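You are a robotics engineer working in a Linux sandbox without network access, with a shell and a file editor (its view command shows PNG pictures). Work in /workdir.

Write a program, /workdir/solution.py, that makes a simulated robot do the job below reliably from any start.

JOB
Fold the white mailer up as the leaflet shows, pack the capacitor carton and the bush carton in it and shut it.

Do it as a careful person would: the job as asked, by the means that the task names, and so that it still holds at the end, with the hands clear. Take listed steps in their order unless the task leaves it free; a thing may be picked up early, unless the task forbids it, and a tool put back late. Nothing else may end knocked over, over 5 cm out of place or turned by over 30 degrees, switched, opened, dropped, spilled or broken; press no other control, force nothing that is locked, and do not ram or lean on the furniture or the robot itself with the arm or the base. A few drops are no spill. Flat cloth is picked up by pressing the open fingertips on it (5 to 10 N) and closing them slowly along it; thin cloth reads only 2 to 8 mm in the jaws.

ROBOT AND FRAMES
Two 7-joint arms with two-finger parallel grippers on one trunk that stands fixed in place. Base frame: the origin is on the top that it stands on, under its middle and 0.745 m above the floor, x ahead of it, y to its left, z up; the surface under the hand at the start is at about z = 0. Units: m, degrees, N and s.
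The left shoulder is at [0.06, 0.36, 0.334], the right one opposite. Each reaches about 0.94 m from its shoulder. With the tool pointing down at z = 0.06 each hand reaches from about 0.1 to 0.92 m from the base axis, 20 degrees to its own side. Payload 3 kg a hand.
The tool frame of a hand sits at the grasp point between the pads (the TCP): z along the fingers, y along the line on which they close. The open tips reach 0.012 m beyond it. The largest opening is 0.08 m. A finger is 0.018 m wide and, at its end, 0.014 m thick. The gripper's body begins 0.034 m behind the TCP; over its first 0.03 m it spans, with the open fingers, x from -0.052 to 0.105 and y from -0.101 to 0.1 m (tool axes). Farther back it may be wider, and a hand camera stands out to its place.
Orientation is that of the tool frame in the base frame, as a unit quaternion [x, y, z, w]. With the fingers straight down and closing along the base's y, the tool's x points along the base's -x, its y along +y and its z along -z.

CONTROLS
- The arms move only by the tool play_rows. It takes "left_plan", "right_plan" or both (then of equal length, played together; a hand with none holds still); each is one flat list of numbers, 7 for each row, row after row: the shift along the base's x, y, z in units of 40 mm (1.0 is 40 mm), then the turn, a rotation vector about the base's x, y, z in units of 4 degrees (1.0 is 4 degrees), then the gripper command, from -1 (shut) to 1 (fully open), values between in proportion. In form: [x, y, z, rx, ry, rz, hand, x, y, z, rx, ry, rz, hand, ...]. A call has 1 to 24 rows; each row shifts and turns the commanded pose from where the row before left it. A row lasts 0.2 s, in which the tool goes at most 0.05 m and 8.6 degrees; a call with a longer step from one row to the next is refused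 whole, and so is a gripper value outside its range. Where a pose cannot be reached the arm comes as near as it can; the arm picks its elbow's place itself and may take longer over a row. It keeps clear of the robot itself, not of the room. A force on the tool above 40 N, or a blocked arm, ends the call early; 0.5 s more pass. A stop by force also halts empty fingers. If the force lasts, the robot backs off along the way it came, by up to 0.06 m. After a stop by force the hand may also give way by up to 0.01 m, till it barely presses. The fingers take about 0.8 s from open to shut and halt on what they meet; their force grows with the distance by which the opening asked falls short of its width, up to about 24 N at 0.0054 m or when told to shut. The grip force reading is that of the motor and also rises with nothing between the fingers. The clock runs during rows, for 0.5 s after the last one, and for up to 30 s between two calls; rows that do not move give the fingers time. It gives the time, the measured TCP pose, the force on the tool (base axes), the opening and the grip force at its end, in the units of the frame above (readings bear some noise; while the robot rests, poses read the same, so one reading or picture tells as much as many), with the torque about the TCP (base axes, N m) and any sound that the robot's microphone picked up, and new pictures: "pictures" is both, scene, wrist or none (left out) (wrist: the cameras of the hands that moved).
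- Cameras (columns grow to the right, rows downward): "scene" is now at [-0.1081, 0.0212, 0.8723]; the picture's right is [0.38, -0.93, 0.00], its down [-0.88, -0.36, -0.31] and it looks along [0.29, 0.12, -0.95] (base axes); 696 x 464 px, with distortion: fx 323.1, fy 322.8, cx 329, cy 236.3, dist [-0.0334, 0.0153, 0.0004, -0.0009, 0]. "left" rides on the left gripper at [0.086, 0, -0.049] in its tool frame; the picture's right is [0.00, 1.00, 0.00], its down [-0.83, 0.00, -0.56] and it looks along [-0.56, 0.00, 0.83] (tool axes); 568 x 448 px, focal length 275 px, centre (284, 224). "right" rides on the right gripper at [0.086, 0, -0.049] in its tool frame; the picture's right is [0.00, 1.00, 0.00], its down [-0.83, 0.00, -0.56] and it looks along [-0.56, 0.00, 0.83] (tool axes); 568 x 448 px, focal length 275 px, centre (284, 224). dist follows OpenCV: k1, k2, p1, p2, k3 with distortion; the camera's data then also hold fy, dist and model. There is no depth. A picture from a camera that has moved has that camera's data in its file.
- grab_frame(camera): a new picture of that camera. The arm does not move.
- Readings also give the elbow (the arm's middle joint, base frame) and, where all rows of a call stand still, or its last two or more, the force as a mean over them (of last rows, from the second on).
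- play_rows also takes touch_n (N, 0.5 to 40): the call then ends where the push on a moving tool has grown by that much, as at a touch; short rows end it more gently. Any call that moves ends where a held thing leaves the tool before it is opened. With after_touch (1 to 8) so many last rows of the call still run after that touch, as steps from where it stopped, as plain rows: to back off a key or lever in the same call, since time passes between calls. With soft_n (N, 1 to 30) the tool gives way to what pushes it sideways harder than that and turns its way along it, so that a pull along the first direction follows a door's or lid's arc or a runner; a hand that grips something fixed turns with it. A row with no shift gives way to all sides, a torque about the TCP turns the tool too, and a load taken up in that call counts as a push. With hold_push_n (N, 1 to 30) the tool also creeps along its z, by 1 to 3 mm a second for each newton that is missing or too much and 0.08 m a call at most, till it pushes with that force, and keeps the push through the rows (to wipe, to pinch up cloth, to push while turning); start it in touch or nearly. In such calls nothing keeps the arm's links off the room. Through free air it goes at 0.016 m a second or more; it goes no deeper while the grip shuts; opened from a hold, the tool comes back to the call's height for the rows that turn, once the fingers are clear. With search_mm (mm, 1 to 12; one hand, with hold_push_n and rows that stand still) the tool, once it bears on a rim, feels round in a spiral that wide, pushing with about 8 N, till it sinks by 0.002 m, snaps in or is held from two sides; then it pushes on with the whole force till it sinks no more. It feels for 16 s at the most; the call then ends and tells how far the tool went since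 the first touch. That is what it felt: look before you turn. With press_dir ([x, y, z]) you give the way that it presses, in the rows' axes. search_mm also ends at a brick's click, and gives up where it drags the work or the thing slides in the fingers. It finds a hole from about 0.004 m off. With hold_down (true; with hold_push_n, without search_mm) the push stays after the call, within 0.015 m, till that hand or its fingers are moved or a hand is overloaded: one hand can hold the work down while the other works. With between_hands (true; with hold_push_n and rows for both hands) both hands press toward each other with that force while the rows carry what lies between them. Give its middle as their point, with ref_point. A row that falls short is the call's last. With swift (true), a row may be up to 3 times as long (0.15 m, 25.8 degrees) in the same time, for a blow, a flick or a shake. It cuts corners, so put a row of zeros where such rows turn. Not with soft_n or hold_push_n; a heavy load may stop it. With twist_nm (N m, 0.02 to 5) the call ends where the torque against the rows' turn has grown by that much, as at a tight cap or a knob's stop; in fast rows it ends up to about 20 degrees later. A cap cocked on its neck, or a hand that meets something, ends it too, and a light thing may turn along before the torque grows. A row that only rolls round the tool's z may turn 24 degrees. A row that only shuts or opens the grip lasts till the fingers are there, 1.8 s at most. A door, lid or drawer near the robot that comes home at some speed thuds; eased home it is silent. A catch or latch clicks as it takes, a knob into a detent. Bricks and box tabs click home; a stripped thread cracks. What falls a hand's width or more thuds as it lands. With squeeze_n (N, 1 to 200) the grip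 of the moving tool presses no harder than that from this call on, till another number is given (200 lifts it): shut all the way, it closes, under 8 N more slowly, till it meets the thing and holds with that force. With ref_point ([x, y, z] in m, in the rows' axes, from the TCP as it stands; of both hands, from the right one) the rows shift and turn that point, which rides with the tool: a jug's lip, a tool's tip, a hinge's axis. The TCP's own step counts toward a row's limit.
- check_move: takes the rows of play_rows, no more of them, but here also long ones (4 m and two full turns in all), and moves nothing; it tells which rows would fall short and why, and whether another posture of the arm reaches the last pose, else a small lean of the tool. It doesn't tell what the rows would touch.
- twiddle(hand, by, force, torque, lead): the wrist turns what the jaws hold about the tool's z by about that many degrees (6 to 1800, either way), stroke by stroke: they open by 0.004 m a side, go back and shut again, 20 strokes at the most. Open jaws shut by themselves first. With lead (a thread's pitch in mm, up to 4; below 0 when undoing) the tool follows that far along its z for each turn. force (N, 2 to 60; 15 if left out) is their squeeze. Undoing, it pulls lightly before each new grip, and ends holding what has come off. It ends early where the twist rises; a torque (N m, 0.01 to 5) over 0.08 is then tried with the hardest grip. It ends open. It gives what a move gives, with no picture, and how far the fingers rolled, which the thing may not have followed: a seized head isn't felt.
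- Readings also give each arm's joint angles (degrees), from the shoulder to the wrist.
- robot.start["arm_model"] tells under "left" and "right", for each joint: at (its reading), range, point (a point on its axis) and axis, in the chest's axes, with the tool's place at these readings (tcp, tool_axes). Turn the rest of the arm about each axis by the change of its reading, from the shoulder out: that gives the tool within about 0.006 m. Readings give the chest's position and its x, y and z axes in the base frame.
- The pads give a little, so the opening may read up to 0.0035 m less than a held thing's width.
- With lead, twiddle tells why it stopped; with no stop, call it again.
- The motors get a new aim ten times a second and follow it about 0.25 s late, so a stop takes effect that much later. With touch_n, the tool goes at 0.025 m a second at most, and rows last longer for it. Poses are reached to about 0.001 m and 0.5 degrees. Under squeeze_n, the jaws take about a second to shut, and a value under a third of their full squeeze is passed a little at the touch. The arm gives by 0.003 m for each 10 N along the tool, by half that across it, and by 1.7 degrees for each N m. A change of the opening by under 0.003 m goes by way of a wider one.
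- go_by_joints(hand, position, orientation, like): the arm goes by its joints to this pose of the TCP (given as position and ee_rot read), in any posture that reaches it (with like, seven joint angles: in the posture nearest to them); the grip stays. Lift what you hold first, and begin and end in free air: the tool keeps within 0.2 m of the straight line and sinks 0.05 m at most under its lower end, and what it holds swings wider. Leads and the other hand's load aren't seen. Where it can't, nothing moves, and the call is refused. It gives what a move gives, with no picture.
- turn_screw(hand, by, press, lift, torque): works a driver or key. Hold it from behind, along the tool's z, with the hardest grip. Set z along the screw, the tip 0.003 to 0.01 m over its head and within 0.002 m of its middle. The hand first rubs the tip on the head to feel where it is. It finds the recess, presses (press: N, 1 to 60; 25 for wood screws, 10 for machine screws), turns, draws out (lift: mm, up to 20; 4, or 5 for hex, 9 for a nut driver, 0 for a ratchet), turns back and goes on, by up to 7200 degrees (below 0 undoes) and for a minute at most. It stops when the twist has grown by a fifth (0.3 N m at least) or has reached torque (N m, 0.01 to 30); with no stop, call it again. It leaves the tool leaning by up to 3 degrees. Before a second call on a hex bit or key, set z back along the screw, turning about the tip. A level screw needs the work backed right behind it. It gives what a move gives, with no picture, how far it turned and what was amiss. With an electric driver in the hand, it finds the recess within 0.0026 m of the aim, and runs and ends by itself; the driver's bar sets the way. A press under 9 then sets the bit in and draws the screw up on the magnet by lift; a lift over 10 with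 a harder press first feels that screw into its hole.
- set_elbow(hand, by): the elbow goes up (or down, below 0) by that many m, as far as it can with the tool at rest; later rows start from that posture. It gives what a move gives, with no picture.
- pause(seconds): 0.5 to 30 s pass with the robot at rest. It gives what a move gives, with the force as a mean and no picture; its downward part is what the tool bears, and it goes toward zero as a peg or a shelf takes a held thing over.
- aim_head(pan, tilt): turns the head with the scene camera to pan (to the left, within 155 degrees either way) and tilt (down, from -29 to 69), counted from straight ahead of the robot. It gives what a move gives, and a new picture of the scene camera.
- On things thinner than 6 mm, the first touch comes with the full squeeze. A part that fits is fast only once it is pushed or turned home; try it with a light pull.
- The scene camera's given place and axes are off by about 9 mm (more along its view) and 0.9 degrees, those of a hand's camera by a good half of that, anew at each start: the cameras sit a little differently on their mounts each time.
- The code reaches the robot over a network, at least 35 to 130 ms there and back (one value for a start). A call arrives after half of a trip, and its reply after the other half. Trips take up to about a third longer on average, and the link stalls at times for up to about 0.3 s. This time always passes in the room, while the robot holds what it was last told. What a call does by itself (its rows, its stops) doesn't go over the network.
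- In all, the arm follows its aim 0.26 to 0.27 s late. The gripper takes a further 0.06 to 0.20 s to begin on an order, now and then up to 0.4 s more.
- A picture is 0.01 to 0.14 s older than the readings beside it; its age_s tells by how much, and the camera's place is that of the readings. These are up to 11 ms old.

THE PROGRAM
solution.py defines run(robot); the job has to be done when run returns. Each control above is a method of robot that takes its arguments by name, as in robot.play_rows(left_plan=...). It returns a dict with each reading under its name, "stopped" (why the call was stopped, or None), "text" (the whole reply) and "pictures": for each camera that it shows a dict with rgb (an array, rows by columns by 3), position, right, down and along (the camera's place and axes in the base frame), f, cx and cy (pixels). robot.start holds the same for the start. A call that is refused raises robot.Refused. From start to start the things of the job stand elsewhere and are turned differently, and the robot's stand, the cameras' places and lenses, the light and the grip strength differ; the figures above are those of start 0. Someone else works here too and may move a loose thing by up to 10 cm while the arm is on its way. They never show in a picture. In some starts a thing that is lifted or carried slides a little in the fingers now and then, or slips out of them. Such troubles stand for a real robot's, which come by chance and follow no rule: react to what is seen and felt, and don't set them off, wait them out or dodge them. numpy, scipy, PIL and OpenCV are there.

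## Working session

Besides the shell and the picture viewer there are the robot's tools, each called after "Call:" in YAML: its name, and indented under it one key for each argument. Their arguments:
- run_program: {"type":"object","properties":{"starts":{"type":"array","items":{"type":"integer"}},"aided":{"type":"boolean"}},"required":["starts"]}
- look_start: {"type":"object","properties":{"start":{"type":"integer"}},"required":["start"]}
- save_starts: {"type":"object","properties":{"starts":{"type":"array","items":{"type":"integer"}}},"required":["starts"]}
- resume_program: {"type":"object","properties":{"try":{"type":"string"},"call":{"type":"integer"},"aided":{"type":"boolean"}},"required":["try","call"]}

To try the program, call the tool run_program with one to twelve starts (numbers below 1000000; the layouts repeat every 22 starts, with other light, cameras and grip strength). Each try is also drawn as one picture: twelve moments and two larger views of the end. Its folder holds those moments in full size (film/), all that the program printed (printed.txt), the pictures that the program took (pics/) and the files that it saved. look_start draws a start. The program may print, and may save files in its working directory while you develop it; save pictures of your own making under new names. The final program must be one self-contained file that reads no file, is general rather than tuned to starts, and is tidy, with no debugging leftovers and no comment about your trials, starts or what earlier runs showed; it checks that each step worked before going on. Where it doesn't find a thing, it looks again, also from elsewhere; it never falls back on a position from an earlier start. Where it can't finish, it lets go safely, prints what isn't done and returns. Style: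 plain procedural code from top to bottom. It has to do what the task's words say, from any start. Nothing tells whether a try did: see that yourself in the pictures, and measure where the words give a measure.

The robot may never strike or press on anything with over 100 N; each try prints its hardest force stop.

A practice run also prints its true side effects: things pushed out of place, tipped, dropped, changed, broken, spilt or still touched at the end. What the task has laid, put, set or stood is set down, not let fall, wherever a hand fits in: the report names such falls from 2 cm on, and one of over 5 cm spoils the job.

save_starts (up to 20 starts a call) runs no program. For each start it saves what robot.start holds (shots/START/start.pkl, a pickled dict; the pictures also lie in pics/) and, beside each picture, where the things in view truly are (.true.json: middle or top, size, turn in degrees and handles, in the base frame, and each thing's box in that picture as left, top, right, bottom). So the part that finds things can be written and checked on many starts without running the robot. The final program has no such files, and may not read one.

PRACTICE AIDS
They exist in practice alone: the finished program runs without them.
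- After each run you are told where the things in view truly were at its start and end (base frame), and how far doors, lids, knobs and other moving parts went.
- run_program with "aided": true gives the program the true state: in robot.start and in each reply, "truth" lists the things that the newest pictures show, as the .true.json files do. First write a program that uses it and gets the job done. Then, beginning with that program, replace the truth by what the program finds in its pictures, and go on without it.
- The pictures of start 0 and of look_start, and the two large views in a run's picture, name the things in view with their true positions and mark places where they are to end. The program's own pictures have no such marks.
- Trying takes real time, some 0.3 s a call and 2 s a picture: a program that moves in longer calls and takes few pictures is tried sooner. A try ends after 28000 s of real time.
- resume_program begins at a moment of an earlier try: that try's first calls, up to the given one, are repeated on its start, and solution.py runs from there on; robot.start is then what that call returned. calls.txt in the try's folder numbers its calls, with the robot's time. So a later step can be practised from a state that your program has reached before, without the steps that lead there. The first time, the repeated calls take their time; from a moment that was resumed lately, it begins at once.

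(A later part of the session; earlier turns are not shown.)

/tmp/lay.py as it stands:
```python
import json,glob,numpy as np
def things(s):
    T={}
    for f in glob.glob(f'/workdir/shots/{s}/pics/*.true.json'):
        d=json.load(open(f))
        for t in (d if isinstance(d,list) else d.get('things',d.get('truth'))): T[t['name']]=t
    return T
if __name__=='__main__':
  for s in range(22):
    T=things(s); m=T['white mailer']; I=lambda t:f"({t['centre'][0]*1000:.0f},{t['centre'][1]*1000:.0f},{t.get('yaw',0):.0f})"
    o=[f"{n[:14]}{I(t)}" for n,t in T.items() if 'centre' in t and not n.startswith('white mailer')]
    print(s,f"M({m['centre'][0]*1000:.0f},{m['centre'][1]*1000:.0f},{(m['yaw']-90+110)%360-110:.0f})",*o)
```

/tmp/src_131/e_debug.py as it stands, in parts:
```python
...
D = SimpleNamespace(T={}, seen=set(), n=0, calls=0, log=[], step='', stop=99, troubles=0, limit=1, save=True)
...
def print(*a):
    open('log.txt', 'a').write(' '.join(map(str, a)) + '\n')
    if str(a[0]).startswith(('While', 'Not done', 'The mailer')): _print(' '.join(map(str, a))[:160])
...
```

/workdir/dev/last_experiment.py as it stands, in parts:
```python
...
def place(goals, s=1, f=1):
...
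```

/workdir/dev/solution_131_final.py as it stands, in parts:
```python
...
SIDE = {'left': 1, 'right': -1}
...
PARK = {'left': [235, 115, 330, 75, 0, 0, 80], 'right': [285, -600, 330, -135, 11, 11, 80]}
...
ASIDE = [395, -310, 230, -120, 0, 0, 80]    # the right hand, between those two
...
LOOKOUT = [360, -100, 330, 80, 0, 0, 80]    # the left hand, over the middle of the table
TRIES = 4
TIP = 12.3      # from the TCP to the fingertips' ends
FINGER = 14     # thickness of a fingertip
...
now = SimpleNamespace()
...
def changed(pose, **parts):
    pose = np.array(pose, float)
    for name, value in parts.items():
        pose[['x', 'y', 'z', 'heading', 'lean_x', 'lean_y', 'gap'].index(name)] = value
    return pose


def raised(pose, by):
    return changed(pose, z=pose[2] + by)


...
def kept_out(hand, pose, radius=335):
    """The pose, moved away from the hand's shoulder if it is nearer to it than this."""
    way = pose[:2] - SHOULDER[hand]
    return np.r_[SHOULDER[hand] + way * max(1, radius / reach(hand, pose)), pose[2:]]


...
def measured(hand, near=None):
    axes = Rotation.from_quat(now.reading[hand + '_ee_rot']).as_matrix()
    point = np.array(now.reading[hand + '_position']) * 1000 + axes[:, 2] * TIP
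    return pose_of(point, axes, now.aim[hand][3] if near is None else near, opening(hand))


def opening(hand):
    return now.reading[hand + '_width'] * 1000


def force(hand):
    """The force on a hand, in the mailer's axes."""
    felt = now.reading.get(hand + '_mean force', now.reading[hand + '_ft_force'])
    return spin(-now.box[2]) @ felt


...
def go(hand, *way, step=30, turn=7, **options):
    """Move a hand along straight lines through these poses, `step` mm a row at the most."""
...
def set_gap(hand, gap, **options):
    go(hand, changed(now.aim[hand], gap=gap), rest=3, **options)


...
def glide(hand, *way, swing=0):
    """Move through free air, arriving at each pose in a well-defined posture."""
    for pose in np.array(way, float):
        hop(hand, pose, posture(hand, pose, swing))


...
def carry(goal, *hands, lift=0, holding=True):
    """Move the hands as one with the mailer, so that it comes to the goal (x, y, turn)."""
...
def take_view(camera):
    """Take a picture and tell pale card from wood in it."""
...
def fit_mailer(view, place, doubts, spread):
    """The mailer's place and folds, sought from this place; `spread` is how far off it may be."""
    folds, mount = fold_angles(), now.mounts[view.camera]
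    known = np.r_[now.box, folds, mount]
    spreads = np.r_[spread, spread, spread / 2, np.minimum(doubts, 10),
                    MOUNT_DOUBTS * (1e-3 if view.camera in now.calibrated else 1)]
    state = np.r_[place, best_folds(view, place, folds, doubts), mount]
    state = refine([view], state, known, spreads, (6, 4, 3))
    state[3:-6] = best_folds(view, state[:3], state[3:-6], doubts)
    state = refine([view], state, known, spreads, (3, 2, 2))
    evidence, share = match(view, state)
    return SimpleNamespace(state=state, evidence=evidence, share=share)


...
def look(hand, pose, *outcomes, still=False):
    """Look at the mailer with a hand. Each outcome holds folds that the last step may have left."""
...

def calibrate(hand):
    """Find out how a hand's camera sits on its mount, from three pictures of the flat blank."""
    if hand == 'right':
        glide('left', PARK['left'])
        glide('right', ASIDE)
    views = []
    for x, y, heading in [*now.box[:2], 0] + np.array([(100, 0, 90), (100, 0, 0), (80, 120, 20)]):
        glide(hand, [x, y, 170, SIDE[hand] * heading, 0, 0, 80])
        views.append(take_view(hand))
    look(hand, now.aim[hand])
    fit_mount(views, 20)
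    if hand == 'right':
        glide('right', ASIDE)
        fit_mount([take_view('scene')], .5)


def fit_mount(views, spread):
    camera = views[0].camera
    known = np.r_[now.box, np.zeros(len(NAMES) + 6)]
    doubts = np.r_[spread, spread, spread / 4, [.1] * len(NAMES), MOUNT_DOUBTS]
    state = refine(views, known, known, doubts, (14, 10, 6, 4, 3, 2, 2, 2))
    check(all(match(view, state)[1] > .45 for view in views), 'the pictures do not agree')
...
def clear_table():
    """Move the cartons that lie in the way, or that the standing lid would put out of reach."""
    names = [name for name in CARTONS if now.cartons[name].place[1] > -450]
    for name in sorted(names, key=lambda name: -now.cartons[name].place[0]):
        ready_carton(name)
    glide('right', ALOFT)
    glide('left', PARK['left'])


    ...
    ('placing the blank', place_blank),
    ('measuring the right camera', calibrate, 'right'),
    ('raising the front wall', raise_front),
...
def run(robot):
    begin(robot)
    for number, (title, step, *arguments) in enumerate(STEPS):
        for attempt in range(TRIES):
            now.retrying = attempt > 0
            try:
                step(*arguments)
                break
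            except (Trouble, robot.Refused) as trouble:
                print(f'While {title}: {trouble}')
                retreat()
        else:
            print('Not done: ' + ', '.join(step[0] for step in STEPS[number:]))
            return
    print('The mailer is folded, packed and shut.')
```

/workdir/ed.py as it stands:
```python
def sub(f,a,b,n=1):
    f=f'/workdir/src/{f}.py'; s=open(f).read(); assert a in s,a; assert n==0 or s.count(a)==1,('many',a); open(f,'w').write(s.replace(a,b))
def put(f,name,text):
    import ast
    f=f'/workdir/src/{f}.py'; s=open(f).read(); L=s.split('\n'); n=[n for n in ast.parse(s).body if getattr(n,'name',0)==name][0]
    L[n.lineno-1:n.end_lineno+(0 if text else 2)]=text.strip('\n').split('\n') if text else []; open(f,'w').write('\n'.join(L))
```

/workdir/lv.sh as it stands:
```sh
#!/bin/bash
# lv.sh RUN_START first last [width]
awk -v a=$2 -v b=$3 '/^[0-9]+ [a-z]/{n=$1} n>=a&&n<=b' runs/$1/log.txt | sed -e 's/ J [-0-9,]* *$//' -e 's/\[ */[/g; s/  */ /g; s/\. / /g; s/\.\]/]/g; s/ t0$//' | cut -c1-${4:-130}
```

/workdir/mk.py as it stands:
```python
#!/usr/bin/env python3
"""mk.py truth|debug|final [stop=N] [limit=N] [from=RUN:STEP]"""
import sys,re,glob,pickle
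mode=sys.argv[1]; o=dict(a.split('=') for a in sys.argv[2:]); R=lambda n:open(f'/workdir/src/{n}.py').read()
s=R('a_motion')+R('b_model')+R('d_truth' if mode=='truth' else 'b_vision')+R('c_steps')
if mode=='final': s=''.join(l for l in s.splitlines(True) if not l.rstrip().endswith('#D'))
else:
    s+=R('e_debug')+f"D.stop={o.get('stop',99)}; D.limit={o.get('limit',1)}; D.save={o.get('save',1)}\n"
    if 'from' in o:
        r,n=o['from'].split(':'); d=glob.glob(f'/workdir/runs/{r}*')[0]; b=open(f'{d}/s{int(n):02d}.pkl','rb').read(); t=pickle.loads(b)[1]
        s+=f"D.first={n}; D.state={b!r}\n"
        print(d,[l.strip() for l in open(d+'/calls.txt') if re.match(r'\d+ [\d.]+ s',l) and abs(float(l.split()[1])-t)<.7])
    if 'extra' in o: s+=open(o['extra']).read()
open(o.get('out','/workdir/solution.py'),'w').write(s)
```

Call:
run_program:
  starts: [69,85,70]
  aided: true

```text
start 69: the program ran to its end; ended at 198 s after 151 calls; force stops 1, the hardest at 40 N; side effects: none; picture: runs/132_start69/film.png
truly, at the start (base frame, m): white mailer middle [0.186, -0.076, 0.002], turned 162.0 degrees; capacitor carton middle [0.096, 0.127, 0.009], turned 58.0 degrees; white mailer inside top [0.185, -0.08, 0.003], turned 162.0 degrees; bush carton middle [0.183, 0.126, 0.009], turned 136.0 degrees; mailer leaflet middle [0.519, -0.118, 0.133], turned -93.0 degrees; green shorts middle [0.601, 0.265, 0.031], its own corners (two of the hem, then the upper outer ends) [[0.638, 0.234, 0.001], [0.675, 0.331, 0.002], [0.484, 0.33, 0.002], [0.559, 0.211, 0.002]], the middle of its top edge [0.5, 0.178, 0.001], 22% lying open; white mailer left inner wall middle [0.361, -0.132, 0.002], turned to 0.0 degrees (shut 90.0, open 0.0); yellow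 t-shirt middle [0.311, 0.308, 0.032], its own corners (two of the hem, then the upper outer ends) [[0.29, 0.365, 0.001], [0.337, 0.315, 0.001], [0.301, 0.202, 0.004], [0.275, 0.28, 0.001]], the middle of its top edge [0.278, 0.293, 0.059], 18% lying open; white mailer left wall top middle [0.33, -0.122, 0.002], turned to 0.0 degrees (shut 90.0, open 0.0); white mailer left outer wall middle [0.299, -0.112, 0.002], turned to -0.0 degrees (shut 90.0, open 0.0); white mailer left back ear middle [0.265, -0.186, 0.002], turned to 0.0 degrees (shut 90.0, open 0.0); white mailer left lid wing middle [0.231, -0.261, 0.002], turned to 0.0 degrees (shut 90.0, open 0.0); white mailer left front ear middle [0.314, -0.032, 0.002], turned to -0.0 degrees (shut 90.0, open 0.0); switch base leaflet middle [0.578, 0.662, 0.468], turned -90.0 degrees
truly, at the end (base frame, m): white mailer middle [0.186, -0.111, 0.002], turned 90.0 degrees; white mailer inside top [0.182, -0.111, 0.003], turned 90.0 degrees; bush carton middle [0.279, -0.616, 0.009], turned 42.0 degrees; white mailer front wall middle [0.267, -0.111, 0.002], turned to 0.2 degrees (shut 90.0, open 0.0); white mailer right front ear middle [0.266, -0.003, 0.002], turned to 0.3 degrees (shut 90.0, open 0.0); white mailer right outer wall middle [0.186, 0.007, 0.002], turned to 0.3 degrees (shut 90.0, open 0.0); white mailer left front ear middle [0.266, -0.219, 0.002], turned to 0.0 degrees (shut 90.0, open 0.0); white mailer right wall top middle [0.186, 0.04, 0.002], turned to -0.0 degrees (shut 90.0, open 0.0); white mailer back wall middle [0.103, -0.111, 0.002], turned to -0.0 degrees (shut 90.0, open 0.0); white mailer left outer wall middle [0.186, -0.229, 0.002], turned to 0.0 degrees (shut 90.0, open 0.0);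 white mailer right inner wall middle [0.186, 0.072, 0.002], turned to -0.0 degrees (shut 90.0, open 0.0); white mailer right back ear middle [0.105, -0.003, 0.002], turned to 0.4 degrees (shut 90.0, open 0.0); white mailer left wall top middle [0.186, -0.262, 0.002], turned to 0.0 degrees (shut 90.0, open 0.0); white mailer left back ear middle [0.105, -0.219, 0.002], turned to 0.1 degrees (shut 90.0, open 0.0); mailer leaflet middle [0.519, -0.118, 0.133], turned -93.0 degrees; white mailer left inner wall middle [0.186, -0.294, 0.002], turned to 0.0 degrees (shut 90.0, open 0.0)
truly, parts that move: white mailer left inner wall turns from 90 (shut) to 0 (open) degrees: 0 at the start, 0 to 0 on the way, 0 at the end; white mailer left wall top turns from 90 (shut) to 0 (open) degrees: 0 at the start, 0 to 0 on the way, 0 at the end; white mailer left outer wall turns from 90 (shut) to 0 (open) degrees: -0 at the start, -0 to 0.1 on the way, 0 at the end; white mailer left back ear turns from 90 (shut) to 0 (open) degrees: 0 at the start, 0 to 0.1 on the way, 0.1 at the end; white mailer left lid wing turns from 90 (shut) to 0 (open) degrees: 0 at the start, 0 to 0.1 on the way, 0.1 at the end; white mailer left front ear turns from 90 (shut) to 0 (open) degrees: -0 at the start, -0 to -0 on the way, 0 at the end; white mailer front wall turns from 90 (shut) to 0 (open) degrees: 0 at the start, 0 to 0.2 on the way, 0.2 at the end; white mailer right front ear turns from 90 (shut) to 0 (open) degrees: -0 at the start, -0 to 0.3 on the way, 0.3 at the end
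While clearing the table: the bush carton is not seen where it was

start 85: the program ran to its end; ended at 164 s after 141 calls; force stops 0; side effects: none; picture: runs/132_start85/film.png
truly, at the start (base frame, m): white mailer middle [0.183, -0.098, 0.002], turned 132.0 degrees; capacitor carton middle [0.038, 0.157, 0.009], turned -174.0 degrees; white mailer inside top [0.18, -0.101, 0.003], turned 132.0 degrees; bush carton middle [0.143, 0.163, 0.009], turned 113.0 degrees; mailer leaflet middle [0.501, -0.195, 0.133], turned -78.0 degrees; green shorts middle [0.601, 0.264, 0.031], its own corners (two of the hem, then the upper outer ends) [[0.638, 0.233, 0.001], [0.675, 0.33, 0.002], [0.484, 0.33, 0.002], [0.559, 0.211, 0.002]], the middle of its top edge [0.5, 0.178, 0.001], 22% lying open; yellow t-shirt middle [0.311, 0.308, 0.032], its own corners (two of the hem, then the upper outer ends) [[0.29, 0.365, 0.001], [0.337, 0.315, 0.001], [0.301, 0.202, 0.004], [0.275, 0.28, 0.001]], the middle of its top edge [0.278, 0.293, 0.059], 18% lying open; white mailer left front ear middle [0.315, -0.125, 0.002], turned to -0.0 degrees (shut 90.0, open 0.0); white mailer left inner wall middle [0.305, -0.235, 0.002], turned to 0.0 degrees (shut 90.0, open 0.0); white mailer left wall top middle [0.284, -0.211, 0.002], turned to 0.0 degrees (shut 90.0, open 0.0); switch base leaflet middle [0.579, 0.662, 0.468], turned -90.0 degrees; white mailer left outer wall middle [0.262, -0.186, 0.002], turned to -0.0 degrees (shut 90.0, open 0.0)
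truly, at the end (base frame, m): white mailer middle [0.183, -0.098, 0.002], turned 132.0 degrees; capacitor carton middle [0.035, 0.157, 0.009], turned -174.0 degrees; white mailer inside top [0.18, -0.101, 0.003], turned 132.0 degrees; bush carton middle [0.28, -0.616, 0.009], turned 43.0 degrees; mailer leaflet middle [0.501, -0.195, 0.133], turned -78.0 degrees; white mailer left front ear middle [0.315, -0.125, 0.002], turned to -0.0 degrees (shut 90.0, open 0.0); white mailer left wall top middle [0.284, -0.211, 0.002], turned to 0.0 degrees (shut 90.0, open 0.0); white mailer left outer wall middle [0.262, -0.186, 0.002], turned to -0.0 degrees (shut 90.0, open 0.0); white mailer left inner wall middle [0.305, -0.235, 0.002], turned to 0.0 degrees (shut 90.0, open 0.0); white mailer front wall middle [0.244, -0.044, 0.002], turned to 0.0 degrees (shut 90.0, open 0.0); white mailer left back ear middle [0.195, -0.232, 0.002], turned to 0.0 degrees (shut 90.0, open 0.0); white mailer back wall middle [0.122, -0.153, 0.002], turned to -0.0 degrees (shut 90.0, open 0.0); yellow t-shirt middle [0.311, 0.308, 0.032], its own corners (two of the hem, then the upper outer ends) [[0.29, 0.365, 0.001], [0.337, 0.315, 0.001], [0.301, 0.202, 0.004], [0.275, 0.28, 0.001]], the middle of its top edge [0.278, 0.293, 0.059], 18% lying open; white mailer left lid wing middle [0.127, -0.28, 0.002], turned to 0.0 degrees (shut 90.0, open 0.0); white mailer right front ear middle [0.171, 0.036, 0.002], turned to -0.0 degrees (shut 90.0, open 0.0); white mailer right outer wall middle [0.104, -0.01, 0.002], turned to -0.0 degrees (shut 90.0, open 0.0)
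truly, parts that move: white mailer left front ear turns from 90 (shut) to 0 (open) degrees: -0 at the start, -0 to -0 on the way, -0 at the end; white mailer left inner wall turns from 90 (shut) to 0 (open) degrees: 0 at the start, 0 to 0 on the way, 0 at the end; white mailer left wall top turns from 90 (shut) to 0 (open) degrees: 0 at the start, 0 to 0 on the way, 0 at the end; white mailer left outer wall turns from 90 (shut) to 0 (open) degrees: -0 at the start, -0 to -0 on the way, -0 at the end; white mailer left back ear turns from 90 (shut) to 0 (open) degrees: 0 at the start, 0 to 0 on the way, 0 at the end; white mailer right front ear turns from 90 (shut) to 0 (open) degrees: -0 at the start, -0 to -0 on the way, -0 at the end; white mailer front wall turns from 90 (shut) to 0 (open) degrees: 0 at the start, 0 to 0 on the way, 0 at the end; white mailer right outer wall turns from 90 (shut) to 0 (open) degrees: -0 at the start, -0 to -0 on the way, -0 at the end
While clearing the table: stopped in row 4 (right hand): the force on the tool changed by as much as was asked; the commanded pose now lies on the row's line, a
While clearing the table: stopped in row 4 (right hand): the force on the tool changed by as much as was asked; the commanded pose now lies on the row's line, a
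While clearing the table: stopped in row 4 (right hand): the force on the tool changed by as much as was asked; the commanded pose now lies on the row's line, a
While clearing the table: stopped in row 4 (right hand): the force on the tool changed by as much as was asked; the commanded pose now lies on the row's line, a
Not done: clearing the table, measuring the left camera, placing the blank, measuring the right camera, raising the front wall, creasing the back wall, raising

start 70: the program ran to its end; ended at 239 s after 244 calls; force stops 0; side effects: none; picture: runs/132_start70/film.png
truly, at the start (base frame, m): white mailer middle [0.132, -0.086, 0.002], turned -89.0 degrees; capacitor carton middle [0.167, 0.244, 0.009], turned -69.0 degrees; white mailer inside top [0.136, -0.086, 0.003], turned -89.0 degrees; bush carton middle [0.21, 0.151, 0.009], turned -71.0 degrees; mailer leaflet middle [0.519, -0.132, 0.133], turned -108.0 degrees; green shorts middle [0.601, 0.264, 0.031], its own corners (two of the hem, then the upper outer ends) [[0.638, 0.233, 0.001], [0.675, 0.33, 0.002], [0.484, 0.33, 0.002], [0.559, 0.211, 0.002]], the middle of its top edge [0.5, 0.178, 0.001], 22% lying open; yellow t-shirt middle [0.311, 0.308, 0.032], its own corners (two of the hem, then the upper outer ends) [[0.29, 0.365, 0.001], [0.337, 0.315, 0.001], [0.301, 0.202, 0.004], [0.275, 0.28, 0.001]], the middle of its top edge [0.278, 0.293, 0.059], 18% lying open; white mailer tuck flap middle [0.371, -0.081, 0.002], turned to -0.0 degrees (shut 90.0, open 0.0); white mailer lid middle [0.294, -0.083, 0.002], turned to -0.0 degrees (shut 90.0, open 0.0); white mailer right lid wing middle [0.297, -0.181, 0.002], turned to 0.0 degrees (shut 90.0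, open 0.0); white mailer left lid wing middle [0.292, 0.016, 0.002], turned to 0.0 degrees (shut 90.0, open 0.0); white mailer back wall middle [0.214, -0.084, 0.002], turned to -0.0 degrees (shut 90.0, open 0.0); switch base leaflet middle [0.579, 0.662, 0.468], turned -90.0 degrees; white mailer right back ear middle [0.215, -0.192, 0.002], turned to 0.0 degrees (shut 90.0, open 0.0)
truly, at the end (base frame, m): white mailer middle [0.185, -0.112, 0.002], turned 90.0 degrees; white mailer inside top [0.181, -0.112, 0.003], turned 90.0 degrees; bush carton middle [0.288, -0.609, 0.009], turned -138.0 degrees; white mailer front wall middle [0.267, -0.112, 0.002], turned to 0.1 degrees (shut 90.0, open 0.0); white mailer right front ear middle [0.266, -0.005, 0.002], turned to 0.3 degrees (shut 90.0, open 0.0); white mailer right outer wall middle [0.185, 0.006, 0.002], turned to 0.3 degrees (shut 90.0, open 0.0); white mailer left front ear middle [0.266, -0.22, 0.002], turned to 0.1 degrees (shut 90.0, open 0.0); white mailer right wall top middle [0.185, 0.038, 0.002], turned to 0.0 degrees (shut 90.0, open 0.0); white mailer back wall middle [0.103, -0.113, 0.002], turned to -0.0 degrees (shut 90.0, open 0.0); white mailer left outer wall middle [0.186, -0.23, 0.002], turned to 0.1 degrees (shut 90.0, open 0.0); white mailer right inner wall middle [0.185, 0.071, 0.002], turned to -0.0 degrees (shut 90.0, open 0.0); white mailer right back ear middle [0.105, -0.005, 0.002], turned to 0.3 degrees (shut 90.0, open 0.0); white mailer left wall top middle [0.186, -0.263, 0.002], turned to 0.0 degrees (shut 90.0, open 0.0); white mailer left back ear middle [0.105, -0.22, 0.002], turned to 0.0 degrees (shut 90.0, open 0.0); mailer leaflet middle [0.528, -0.135, 0.133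], turned -105.0 degrees; white mailer left inner wall middle [0.186, -0.296, 0.002], turned to -0.0 degrees (shut 90.0, open 0.0)
truly, parts that move: white mailer tuck flap turns from 90 (shut) to 0 (open) degrees: -0 at the start, -0 to -0 on the way, -0 at the end; white mailer lid turns from 90 (shut) to 0 (open) degrees: -0 at the start, -0 to 0.1 on the way, 0 at the end; white mailer right lid wing turns from 90 (shut) to 0 (open) degrees: 0 at the start, 0 to 0.3 on the way, 0.3 at the end; white mailer left lid wing turns from 90 (shut) to 0 (open) degrees: 0 at the start, 0 to 0 on the way, 0 at the end; white mailer back wall turns from 90 (shut) to 0 (open) degrees: -0 at the start, -0 to 0.2 on the way, -0 at the end; white mailer right back ear turns from 90 (shut) to 0 (open) degrees: 0 at the start, 0 to 0.3 on the way, 0.3 at the end; white mailer right inner wall turns from 90 (shut) to 0 (open) degrees: 0 at the start, 0 to 0 on the way, -0 at the end; white mailer left back ear turns from 90 (shut) to 0 (open) degrees: 0 at the start, 0 to 0 on the way, 0 at the end
While clearing the table: stopped (right hand): the held thing left the tool; the commanded pose is now the measured one
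```

```bash
cd /workdir && cp dev/solution_131_final.py solution.py; cut -c1-170 runs/132_start85/log.txt | sed -n 5,45p; echo; ./lv.sh 132_start69 3 3 220; grep -n "J " runs/132_start69/log.txt | grep slot
```

```text
1 clearing the table t 15.6 box [174.8 -87.9  41.3]
 v8 bush 0.95 h17 [136. 169. 112.] e [-7.  6. -1.]
 v9 bush 0.87 h17 [140. 170. 114.] e [-3.  7.  1.]
  gripped -68 0 s0 g60 r 141,218,8 F 0,-0,0 w36  @183,-98,42 t0 J 81,32,0,128,-1,20,-30 
 v10 bush 0.84 h17 [ 284. -611.   44.] e [4. 5. 1.]
 v11 capa 0.85 h18 [ 27. 164. 186.] e [-11.   7.   0.]
 v12 capa 0.80 h18 [ 37. 166. 188.] e [-1.  9.  2.]
   !! ["stopped in row 4 (right hand): the force on the tool changed by as much as was asked; the commanded pose now lies on the row's line, as far along as the tool got"
While clearing the table: stopped in row 4 (right hand): the force on the tool changed by as much as was asked; the commanded pose now lies on the row's line, as far alon
  TROUBLE l 421,93,330 F 0,-0,-1 w80  @183,-98,42 t0 J 16,-30,-1,146,-0,63,-74 
  TROUBLE r 56,287,18 F -1,-0,1 w80  @183,-98,42 t0 J 46,41,43,126,-54,33,34 
   hop refused right [ 79. 112. 142. -79.   0.  -0.  80.] [ 60.  11.  26. 139. -23.  39.   2.] it found no way there; nothing moved
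1 clearing the table t 82.9 box [174.8 -87.9  41.3]
 v13 capa 0.85 h18 [ 28. 164. 186.] e [-10.   7.   0.]
   !! ["stopped in row 4 (right hand): the force on the tool changed by as much as was asked; the commanded pose now lies on the row's line, as far along as the tool got"
While clearing the table: stopped in row 4 (right hand): the force on the tool changed by as much as was asked; the commanded pose now lies on the row's line, as far alon
  TROUBLE l 421,93,330 F -1,0,0 w80  @183,-98,42 t0 J 16,-30,-1,146,-0,63,-74 
  TROUBLE r 56,287,17 F -1,1,0 w80  @183,-98,42 t0 J 47,41,42,126,-54,33,34 
   hop refused right [ 79. 112. 142. -79.  -0.  -0.  80.] [ 60.  11.  25. 139. -23.  39.   2.] it found no way there; nothing moved
1 clearing the table t 110.5 box [174.8 -87.9  41.3]
 v14 capa 0.86 h18 [ 25. 164. 186.] e [-10.   7.   0.]
   !! ["stopped in row 4 (right hand): the force on the tool changed by as much as was asked; the commanded pose now lies on the row's line, as far along as the tool got"
While clearing the table: stopped in row 4 (right hand): the force on the tool changed by as much as was asked; the commanded pose now lies on the row's line, as far alon
  TROUBLE l 421,93,330 F 0,0,0 w80  @183,-98,42 t0 J 16,-30,-1,146,-1,63,-74 
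  TROUBLE r 53,287,18 F -0,0,1 w80  @183,-98,42 t0 J 44,43,45,126,-58,35,37 
   hop refused right [ 77. 111. 142. -79.  -0.   0.  80.] [ 59.  12.  27. 139. -25.  40.   3.] it found no way there; nothing moved
1 clearing the table t 137.3 box [174.8 -87.9  41.3]
 v15 capa 0.85 h18 [ 24. 165. 186.] e [-11.   8.   0.]
   !! ["stopped in row 4 (right hand): the force on the tool changed by as much as was asked; the commanded pose now lies on the row's line, as far along as the tool got"
While clearing the table: stopped in row 4 (right hand): the force on the tool changed by as much as was asked; the commanded pose now lies on the row's line, as far alon
  TROUBLE l 421,93,330 F -0,-0,0 w80  @183,-98,42 t0 J 16,-30,-1,146,-1,63,-74 
  TROUBLE r 54,290,18 F 0,-0,1 w79  @183,-98,42 t0 J 45,42,44,126,-56,35,36 
   hop refused right [ 76. 113. 142. -79.  -0.   0.  80.] [ 60.  12.  26. 139. -24.  40.   3.] it found no way there; nothing moved
Not done: clearing the table, measuring the left camera, placing the blank, measuring the right camera, raising the front wall, creasing the back wall, raising the back w

3 placing the blank t 134.0 box [187.9 -76.6 72.4]
 v18l m0.84/634 e[2 -0.8 0.4] p2
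 slot (35, 1, 1) 7 7 [188 -76.8 72.4]
 v19l m0.78/318 e[-0.3 -0.8 0.2] p2
 slot l -1,88,6 F 0,0,4 w31 @188,-77,72
 !! ['stopped in row 2 (left hand): the force on the tool passed its limit at 40 N (the readings are from after the stop); the commanded pose is now the measured one']
 v20l m0.86/671 e[1.3 -0.8 0.4] p30
 slot (35, 1, 1) 7 7 [189.3 -82.8 72.4]
 v21l m0.82/349 e[-1.1 -0.7 0.2] p1
 slot l -1,86,8 F 3,-1,14 w0 @187,-85,73
 slot l 0,90,6 F -0,-0,4 w31 @188,-82,73
 v22l m0.89/612 e[0.5 0.3 -0 ] p1
25:  slot l -1,88,6 F 0,0,4 w31  @188,-77,72 t0 J 69,28,5,135,39,45,22 
30:  slot l -1,86,8 F 3,-1,14 w0  @187,-85,73 t0 J 69,28,5,134,38,45,23 
31:  slot l 0,90,6 F -0,-0,4 w31  @188,-82,73 t0 J 71,28,4,134,40,45,22 
```

```bash
cd /workdir && python3 - <<'EOF'
import glob,re
for d in ['runs/132_start69','runs/130_start60']:
    B=open(d+'/texts.txt').read().split('\n====\n')
    i=[k for k,b in enumerate(B) if 'passed its limit' in b][0]
    for b in B[i-4:i+2]:
        print(' | '.join(l[:150] for l in b.split('\n') if l.startswith(('left_pos','left_ft','left_wi','left_jo','left_wr','time','stopped')) or 'heard' in l or 'leant' in l))
    print()
EOF
./lv.sh 130_start60 3 3 200; grep -l "passed its limit" runs/1[12]*/log.txt | tr '\n' ' '
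```

```text
time_s: 142.7 | left_position: [0.1094, -0.052, 0.0215] | left_ft_force: [-0.1, 0.0, -0.7] | left_wrist_torque: [0.0, -0.02, 0.01] | left_width: 0.0407 | left_joint angles: [69.6, 27.0, 4.9, 135.5, 38.6, 45.6, 22.6]
time_s: 144.5 | left_position: [0.1099, -0.0524, 0.0156] | left_ft_force: [-2.1, 1.3, 4.2] | left_wrist_torque: [-0.02, 0.01, -0.01] | left_width: 0.0407 | left_joint angles: [69.5, 27.9, 5.1, 135.1, 38.8, 45.0, 22.2]
time_s: 146.1 | left_position: [0.1103, -0.0529, 0.0158] | left_ft_force: [0.0, 0.8, 6.9] | left_wrist_torque: [0.06, 0.09, -0.02] | left_width: 0.0311 | left_joint angles: [69.4, 27.9, 5.1, 135.1, 38.8, 45.1, 22.1]
time_s: 147.0 | left_position: [0.1104, -0.0528, 0.0158] | left_ft_force: [-0.2, -1.4, 3.3] | left_wrist_torque: [-0.1, 0.08, 0.02] | left_width: 0.0311 | left_joint angles: [69.4, 27.9, 5.1, 135.1, 38.8, 45.1, 22.1]
time_s: 148.0 | left_position: [0.1103, -0.057, 0.0158] | left_ft_force: [-0.5, 0.8, 0.7] | left_wrist_torque: [0.08, -0.09, 0.0] | left_width: 0.0311 | left_joint angles: [69.5, 28.4, 5.1, 134.2, 38.5, 45.5, 22.7] | stopped in row 2 (left hand): the force on the tool passed its limit at 40 N (the readings are from after the stop); the commanded pose is now the mea
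time_s: 149.6 | left_position: [0.1104, -0.0571, 0.0158] | left_ft_force: [0.9, -0.4, 1.0] | left_wrist_torque: [-0.01, -0.04, 0.0] | left_width: 0.041 | left_joint angles: [69.5, 28.4, 5.1, 134.2, 38.5, 45.5, 22.7]

time_s: 128.1 | left_position: [0.1051, -0.034, 0.0157] | left_ft_force: [-2.1, 0.3, 3.3] | left_wrist_torque: [0.0, 0.05, -0.02] | left_width: 0.041 | left_joint angles: [64.7, 23.9, 10.8, 144.8, 69.8, 33.1, 21.9]
time_s: 129.9 | left_position: [0.1054, -0.0341, 0.016] | left_ft_force: [-1.0, -0.1, 3.9] | left_wrist_torque: [0.05, 0.06, 0.02] | left_width: 0.031 | left_joint angles: [64.7, 23.8, 10.7, 144.8, 69.7, 33.2, 22.0]
time_s: 130.7 | left_position: [0.1055, -0.0341, 0.016] | left_ft_force: [-1.1, -0.4, 2.2] | left_wrist_torque: [-0.06, 0.04, -0.01] | left_width: 0.031 | left_joint angles: [64.7, 23.8, 10.7, 144.8, 69.7, 33.2, 22.0]
time_s: 132.4 | left_position: [0.1061, -0.0834, 0.0158] | left_ft_force: [0.0, -0.2, 0.5] | left_wrist_torque: [0.03, 0.01, -0.01] | left_width: 0.031 | left_joint angles: [66.3, 27.6, 10.5, 137.4, 65.0, 33.9, 28.6]
time_s: 133.7 | left_position: [0.1049, -0.1051, 0.0157] | left_ft_force: [0.1, -0.2, 0.4] | left_wrist_torque: [-0.03, 0.04, -0.04] | left_width: 0.031 | left_joint angles: [67.1, 29.4, 10.4, 134.0, 63.0, 34.3, 31.5] | stopped in row 4 (left hand): the force on the tool passed its limit at 40 N (the readings are from after the stop); the commanded pose is now the mea
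time_s: 135.3 | left_position: [0.1052, -0.105, 0.0159] | left_ft_force: [0.9, -0.2, 1.9] | left_wrist_torque: [-0.01, -0.01, 0.01] | left_width: 0.041 | left_joint angles: [67.1, 29.3, 10.3, 134.0, 63.0, 34.4, 31.5]

3 placing the blank t 117.0 box [185.1 -13.8 103.9]
 v17l m0.94/708 e[0.8 0 -0.1] p1
 slot (35, 1, 1) 10 10 [184.8 -14 103.9]
 v18l m0.76/281 e[-1.6 -0.8 -0.5] p1
 slot l -0,89,6 F 1,0,5 w31 @184,-15,104
 !! ['stopped in row 4 (left hand): the force on the tool passed its limit at 40 N (the readings are from after the stop); the commanded pose is now the measured one']
 v19l m0.94/680 e[1.3 0.1 -0.2] p26
 slot (35, 1, 1) 9 9 [185.3 -85.9 103.8]
 v20l m0.92/461 e[-1.8 -0.8 -0.4] p1
 slot l -2,88,6 F 1,-0,7 w31 @186,-87,104
 v21l m0.92/614 e[0.6 0.9 -0 ] p1
runs/112_start7/log.txt runs/114_start0/log.txt runs/114_start7/log.txt runs/115_start5/log.txt runs/115_start7/log.txt runs/120_start14/log.txt runs/124_start2/log.txt runs/124_start4/log.txt runs/127_start38/log.txt runs/127_start4/log.txt runs/128_start10/log.txt runs/128_start15/log.txt runs/128_start19/log.txt runs/128_start22/log.txt runs/128_start25/log.txt 
```

```bash
cd /workdir && for f in $(grep -l "passed its limit" runs/1[123]*/log.txt); do awk -v f=$(basename $(dirname $f)) '/^[0-9]+ [a-z]/{n=$1} /passed its limit/&&/!!/{print f, "step", n, substr(p,1,100), substr($0,8,30)} {p=$0}' $f; done; python3 - <<'EOF'
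import glob,re
# forces on the left hand while it slides the blank
for d in sorted(glob.glob('runs/130*')):
    B=open(d+'/texts.txt').read().split('\n====\n'); o=[]
    for b in B:
        g=lambda k:eval((re.search(k+r': (.*)',b) or [0,'0'])[1])
        if .030<g('left_width')<.033 and g('time_s')<260: o.append(f"{g('left_position')[2]*1000:.1f}/{g('left_ft_force')[2]:.0f}")
    print(d[-8:],*o)
EOF
```

```text
112_start7 step 0 0 finding the things t 1.1 box [0. 0. 0.] 'stopped (left hand): the forc
114_start0 step 6   press r -66,20,3 F -4,-1,24 w80 F=75 @191,-111,0 t0 J 56,18,27,170,37,-7,44  'stopped in row 5 (left hand):
114_start7 step 5   press r -38,22,3 F -4,-4,26 w80  @200,-112,0 t0 J 54,17,20,169,34,-4,41  'stopped (left hand): the forc
115_start5 step 3   slot l -0,88,6 F -0,0,6 w31  @169,-25,69 t0 J 68,23,7,145,40,41,17  'stopped in row 4 (left hand):
115_start7 step 7    hop refused left [187. -22. 188.  82.   5.  20.   0.] [ 20.   3.  46. 163.   4.  20. -35.] it fou 'the left wrist leant on somet
120_start14 step 10   down l -1,86,53 F 1,-4,12 w54 B=86 fe+=98 be+=88 o+=79 t+=6 i+=113 @107,-16,0 t0 J -20,-10,116,169 'stopped in row 4 (left hand):
124_start2 step 13   pressed 10.3 r -2,-85,17 F 1,-1,28 w10 t-=70 i-=108 @200,33,16 t0 J 31,18,20,158,-50,8,-96  'stopped in row 1 (right hand)
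124_start4 step 10   pressed 10.6 l -2,85,18 F -5,3,22 w11 t+=70 i+=108 @109,-17,0 t0 J 81,13,-5,170,-19,-3,-85  'stopped in row 1 (left hand):
124_start4 step 10    !! ['stopped in row 1 (left hand): the force on the tool passed its limit at 40 N (the readings a 'stopped in row 3 (right hand)
127_start38 step 21   foot r 26,-35,114 F 1,1,0 w80 tuck=64 @103,0,-1 t0 J 78,-7,-6,163,31,33,-89  'stopped in row 13 (right hand
127_start4 step 3    slot None 0 14 [132.2 -86.  181.3] 'stopped in row 3 (left hand):
127_start4 step 3    slot None 0 13 [130.3 -91.2 177.5] 'stopped in row 4 (left hand):
128_start10 step 5    hop refused left [297. -84. 130.  45.   0.   0.  80.] [ 62.  11.   0. 137.  -0.  32. -73.] it fou 'left hand out of reach, appro
128_start15 step 8   front ear l 33,110,22 F -1,0,-0 w80 fe+=156 @237,-96,12 t0 J 58,17,4,158,8,-0,-114  'stopped (right hand): the for
128_start19 step 5   lifted l 84,36,55 F 9,4,9 w0 F=65 @191,-114,0 t0 J 17,26,38,144,-13,10,-115  'stopped in row 2 (left hand):
128_start19 step 5    hop refused left [272. -83. 130.  45.   0.   0.  80.] [ 64.   9.   0. 139.   0.  32. -71.] it fou 'left hand out of reach, appro
128_start19 step 5    hop refused left [272. -83. 130.  45.   0.   0.  80.] [ 64.   9.   0. 139.   0.  32. -71.] it fou 'left hand out of reach, appro
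128_start19 step 5    hop refused left [272. -83. 130.  45.   0.   0.  80.] [ 64.   9.   0. 139.   0.  32. -71.] it fou 'left hand out of reach, appro
128_start22 step 5   lifted l 83,37,55 F 8,0,8 w0 F=64 @191,-113,0 t0 J 17,26,39,144,-13,10,-116  'stopped in row 2 (left hand):
128_start22 step 5    hop refused left [273. -83. 130.  45.   0.   0.  80.] [ 64.   9.   0. 139.   0.  32. -71.] it fou 'left hand out of reach, appro
128_start22 step 5    hop refused left [273. -83. 130.  45.   0.   0.  80.] [ 64.   9.   0. 139.   0.  32. -71.] it fou 'left hand out of reach, appro
128_start22 step 5    hop refused left [273. -83. 130.  45.   0.   0.  80.] [ 64.   9.   0. 139.   0.  32. -71.] it fou 'left hand out of reach, appro
128_start25 step 10   press 8.1 26.2 l -2,81,16 F -2,8,27 w26  @110,-17,0 t0 J 79,13,-1,170,-9,-4,-93  'stopped in row 1 (left hand):
130_start60 step 3   slot l -0,89,6 F 1,0,5 w31  @184,-15,104 t0 J 65,24,11,145,70,33,22  'stopped in row 4 (left hand):
132_start69 step 3   slot l -1,88,6 F 0,0,4 w31  @188,-77,72 t0 J 69,28,5,135,39,45,22  'stopped in row 2 (left hand):
_start26 15.9/4 15.9/3 15.8/4 15.9/4 15.7/0 15.9/3 15.9/-0 16.0/0 16.1/3 16.1/7 16.1/1 16.1/0 15.9/1 15.8/0 15.9/0 15.9/-1 15.9/-0 15.9/-1 15.7/2 15.5/4
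_start28 15.8/6 15.8/2 15.9/0 15.7/1 15.8/4 15.6/4 15.6/1 16.5/-1
_start29 16.2/4 16.2/2 15.9/0 16.2/-0 15.9/0 15.9/-0 15.9/0 15.9/-1
_start33 16.7/4 16.7/5 16.5/6 16.4/5 16.4/4 16.4/4 16.3/0 16.1/3 16.1/5 16.1/5 16.1/4
_start34 16.5/6 16.5/4 16.3/3 16.0/1 16.2/4 15.9/1 15.9/3 15.7/4 15.8/1
_start36 16.7/4 16.5/5 16.4/6 16.6/5 16.7/2 17.0/3 17.0/7 16.5/8 16.2/7
_start40 16.1/5 15.9/4 16.0/0 15.7/6 15.7/5 15.8/0 16.0/1 16.0/0
_start41 15.9/3 15.9/4 16.0/-0 15.7/-0 15.5/0 15.8/3 15.8/1
_start42 15.9/3 15.9/0 15.7/0 15.6/-0 15.9/0 15.6/-0 15.5/4 15.8/0 15.4/3
_start44 16.1/2 16.1/2 15.7/-0 15.6/4 15.9/1 15.6/-1 15.7/3
_start49 15.7/4 15.7/5 15.8/2 15.8/2 15.6/-0 15.8/-1 15.8/1 15.9/-0 15.6/0 15.7/0
_start60 16.0/4 16.0/2 15.8/0 15.7/0 15.9/6 15.9/3 15.8/5 15.7/4 15.6/1 15.6/1 15.8/0 15.8/0 15.9/-0 15.8/0 15.7/-0
```

```bash
cd /workdir && cat > /tmp/p.py <<'EOF'
from ed import *
put('b_vision','calibrate','''
def calibrate(hand):
    """Find out how a hand's camera sits on its mount, from three pictures of the flat blank."""
    if hand == 'right':
        glide('left', PARK['left'])
        glide('right', ASIDE)
    views = []
    for x, y, heading in [*now.box[:2], 0] + np.array([(100, 0, 90), (100, 0, 0), (80, 120, 20)]):
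        glide(hand, kept_out(hand, np.array([x, y, 170, SIDE[hand] * heading, 0, 0, 80]), 325))
        views.append(take_view(hand))
    look(hand, now.aim[hand])
    fit_mount(views, 20)
    if hand == 'right':
        glide('right', ASIDE)


def calibrate_at_work():
    """Measure the right and the scene camera by the blank where it lies to be folded."""
    calibrate('right')
    fit_mount([take_view('scene')], .5)
''')
sub('c_steps',"""    ('measuring the right camera', calibrate, 'right'),""","""    ('measuring the other cameras', calibrate_at_work),""")
sub('c_steps',"""    for name in sorted(names, key=lambda name: -now.cartons[name].place[0]):
""","""    if names and 'right' not in now.calibrated:
        calibrate('right')
    for name in sorted(names, key=lambda name: -now.cartons[name].place[0]):
""")
sub('c_steps',"for attempt in range(TRIES):","for attempt in range(ATTEMPTS):")
sub('a_motion',"TRIES = 4\n","ATTEMPTS = 8    # at a step of the job\nTRIES = 4       # at a part of a step\n")
EOF
PYTHONPATH=. python3 /tmp/p.py
cat > /tmp/x.py <<'EOF'
_slide = slide_blank
def slide_blank(grip, way):
    if D.__dict__.get('probed') or not (60 < now.box[2] < 110): return _slide(grip, way)
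    D.probed = True; home = now.box.copy()
    for lift in (.8, 1.8, .8, 1.8):
        n = 0
        try:
            go('left', grip(70))
            for aside in (0, 1.5, -1.5, 3, -3):
                go('left', grip(7, aside), step=20); go('left', grip(-.5, aside), step=1.5, rest=1); set_gap('left', 0, squeeze_n=200)
                if 27 < opening('left') < 36:
                    go('left', raised(now.aim['left'], lift)); F = []
                    for n in range(10):
                        carry(np.r_[home[0], (-112, -50)[n % 2], home[2]], 'left'); F.append(force('left')[2])
                    print('PROBE', lift, 'ok', np.round(F), opening('left'))
                    break
                go('left', raised(now.aim['left'], 7), step=3); set_gap('left', 41)
        except Trouble as t: print('PROBE', lift, 'stop at', n, np.round(measured('left')[:3]), str(t)[:70])
        set_gap('left', 41); go('left', raised(now.aim['left'], 8), step=3); go('left', changed(now.aim['left'], z=80))
        look('left', np.r_[now.box[:2] + [80, 30], 130, 45, 0, 0, 80])
EOF
./mk.py debug stop=5 limit=9 extra=/tmp/x.py save=0; python3 /tmp/lay.py | cut -c1-150
```

```text
0 M(190,-55,21) capacitor cart(35,228,-47) bush carton(170,215,-129) mailer leaflet(495,-199,-80) yellow t-shirt(311,308,0) switch base le(579,662,-90
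1 M(283,-330,33) capacitor cart(134,-583,-54) bush carton(171,-707,13) yellow t-shirt(39,-758,0) green shorts(-251,-714,0)
2 M(250,-258,35) capacitor cart(358,-537,131) bush carton(259,-539,-61) yellow t-shirt(39,-658,0) switch base le(-229,-1012,90) green shorts(-251,-614
3 M(186,-77,72) capacitor cart(96,127,58) bush carton(183,126,136) green shorts(601,264,0) mailer leaflet(519,-118,-93) yellow t-shirt(311,308,0) swit
4 M(132,-86,181) capacitor cart(167,244,-69) bush carton(210,151,-71) mailer leaflet(519,-132,-108) yellow t-shirt(311,308,0) green shorts(601,264,0)
5 M(169,-24,69) capacitor cart(13,199,-82) bush carton(138,209,47) yellow t-shirt(311,308,0) mailer leaflet(483,-140,-103) green shorts(601,265,0) swi
6 M(195,-129,55) capacitor cart(130,210,10) bush carton(24,174,154) mailer leaflet(501,-177,-89) green shorts(601,265,0) yellow t-shirt(311,308,0)
7 M(199,-273,-10) capacitor cart(285,-654,165) bush carton(132,-670,44) yellow t-shirt(-11,-708,0)
8 M(209,-199,10) capacitor cart(313,-525,-157) bush carton(312,-661,-179)
9 M(198,-287,3) capacitor cart(329,-519,109) bush carton(195,-678,-143) yellow t-shirt(39,-658,0) switch base le(-229,-1012,90) green shorts(-251,-614
10 M(234,-220,26) capacitor cart(280,-698,-171) bush carton(238,-570,-155)
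11 M(244,-288,-58) capacitor cart(289,-556,143) bush carton(200,-568,-174) yellow t-shirt(89,-708,0) switch base le(-179,-1062,90) green shorts(-201,-
12 M(208,-271,-25) capacitor cart(236,-744,-161) bush carton(184,-593,-166) yellow t-shirt(-11,-708,0)
13 M(221,-276,-29) capacitor cart(145,-562,86) bush carton(279,-517,-139) yellow t-shirt(-11,-708,0) green shorts(-301,-664,0)
14 M(283,-330,-7) capacitor cart(321,-609,-71) bush carton(257,-694,-164) yellow t-shirt(39,-758,0) green shorts(-251,-714,0)
15 M(279,-248,-24) capacitor cart(313,-474,36) bush carton(214,-675,173)
16 M(184,-14,104) capacitor cart(56,179,145) bush carton(140,196,85) mailer leaflet(496,-129,-96) yellow t-shirt(311,308,0) green shorts(601,265,0)
17 M(231,-269,29) capacitor cart(282,-594,35) bush carton(251,-683,106) yellow t-shirt(-11,-708,0) switch base le(-279,-1062,90)
18 M(211,-292,-12) capacitor cart(172,-611,-172) bush carton(182,-751,-14) yellow t-shirt(-11,-708,0) patterned penc(746,217,-90)
19 M(183,-98,42) capacitor cart(38,157,-174) bush carton(143,163,113) green shorts(601,265,0) mailer leaflet(501,-194,-78) yellow t-shirt(311,308,0) s
20 M(292,-315,15) capacitor cart(239,-620,-25) bush carton(384,-581,-111) yellow t-shirt(89,-708,0) green shorts(-201,-665,0) switch base le(-179,-106
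21 M(212,-83,56) capacitor cart(122,206,-121) bush carton(25,169,49) mailer leaflet(537,-131,-100) green shorts(601,265,0) yellow t-shirt(311,308,0) s
```

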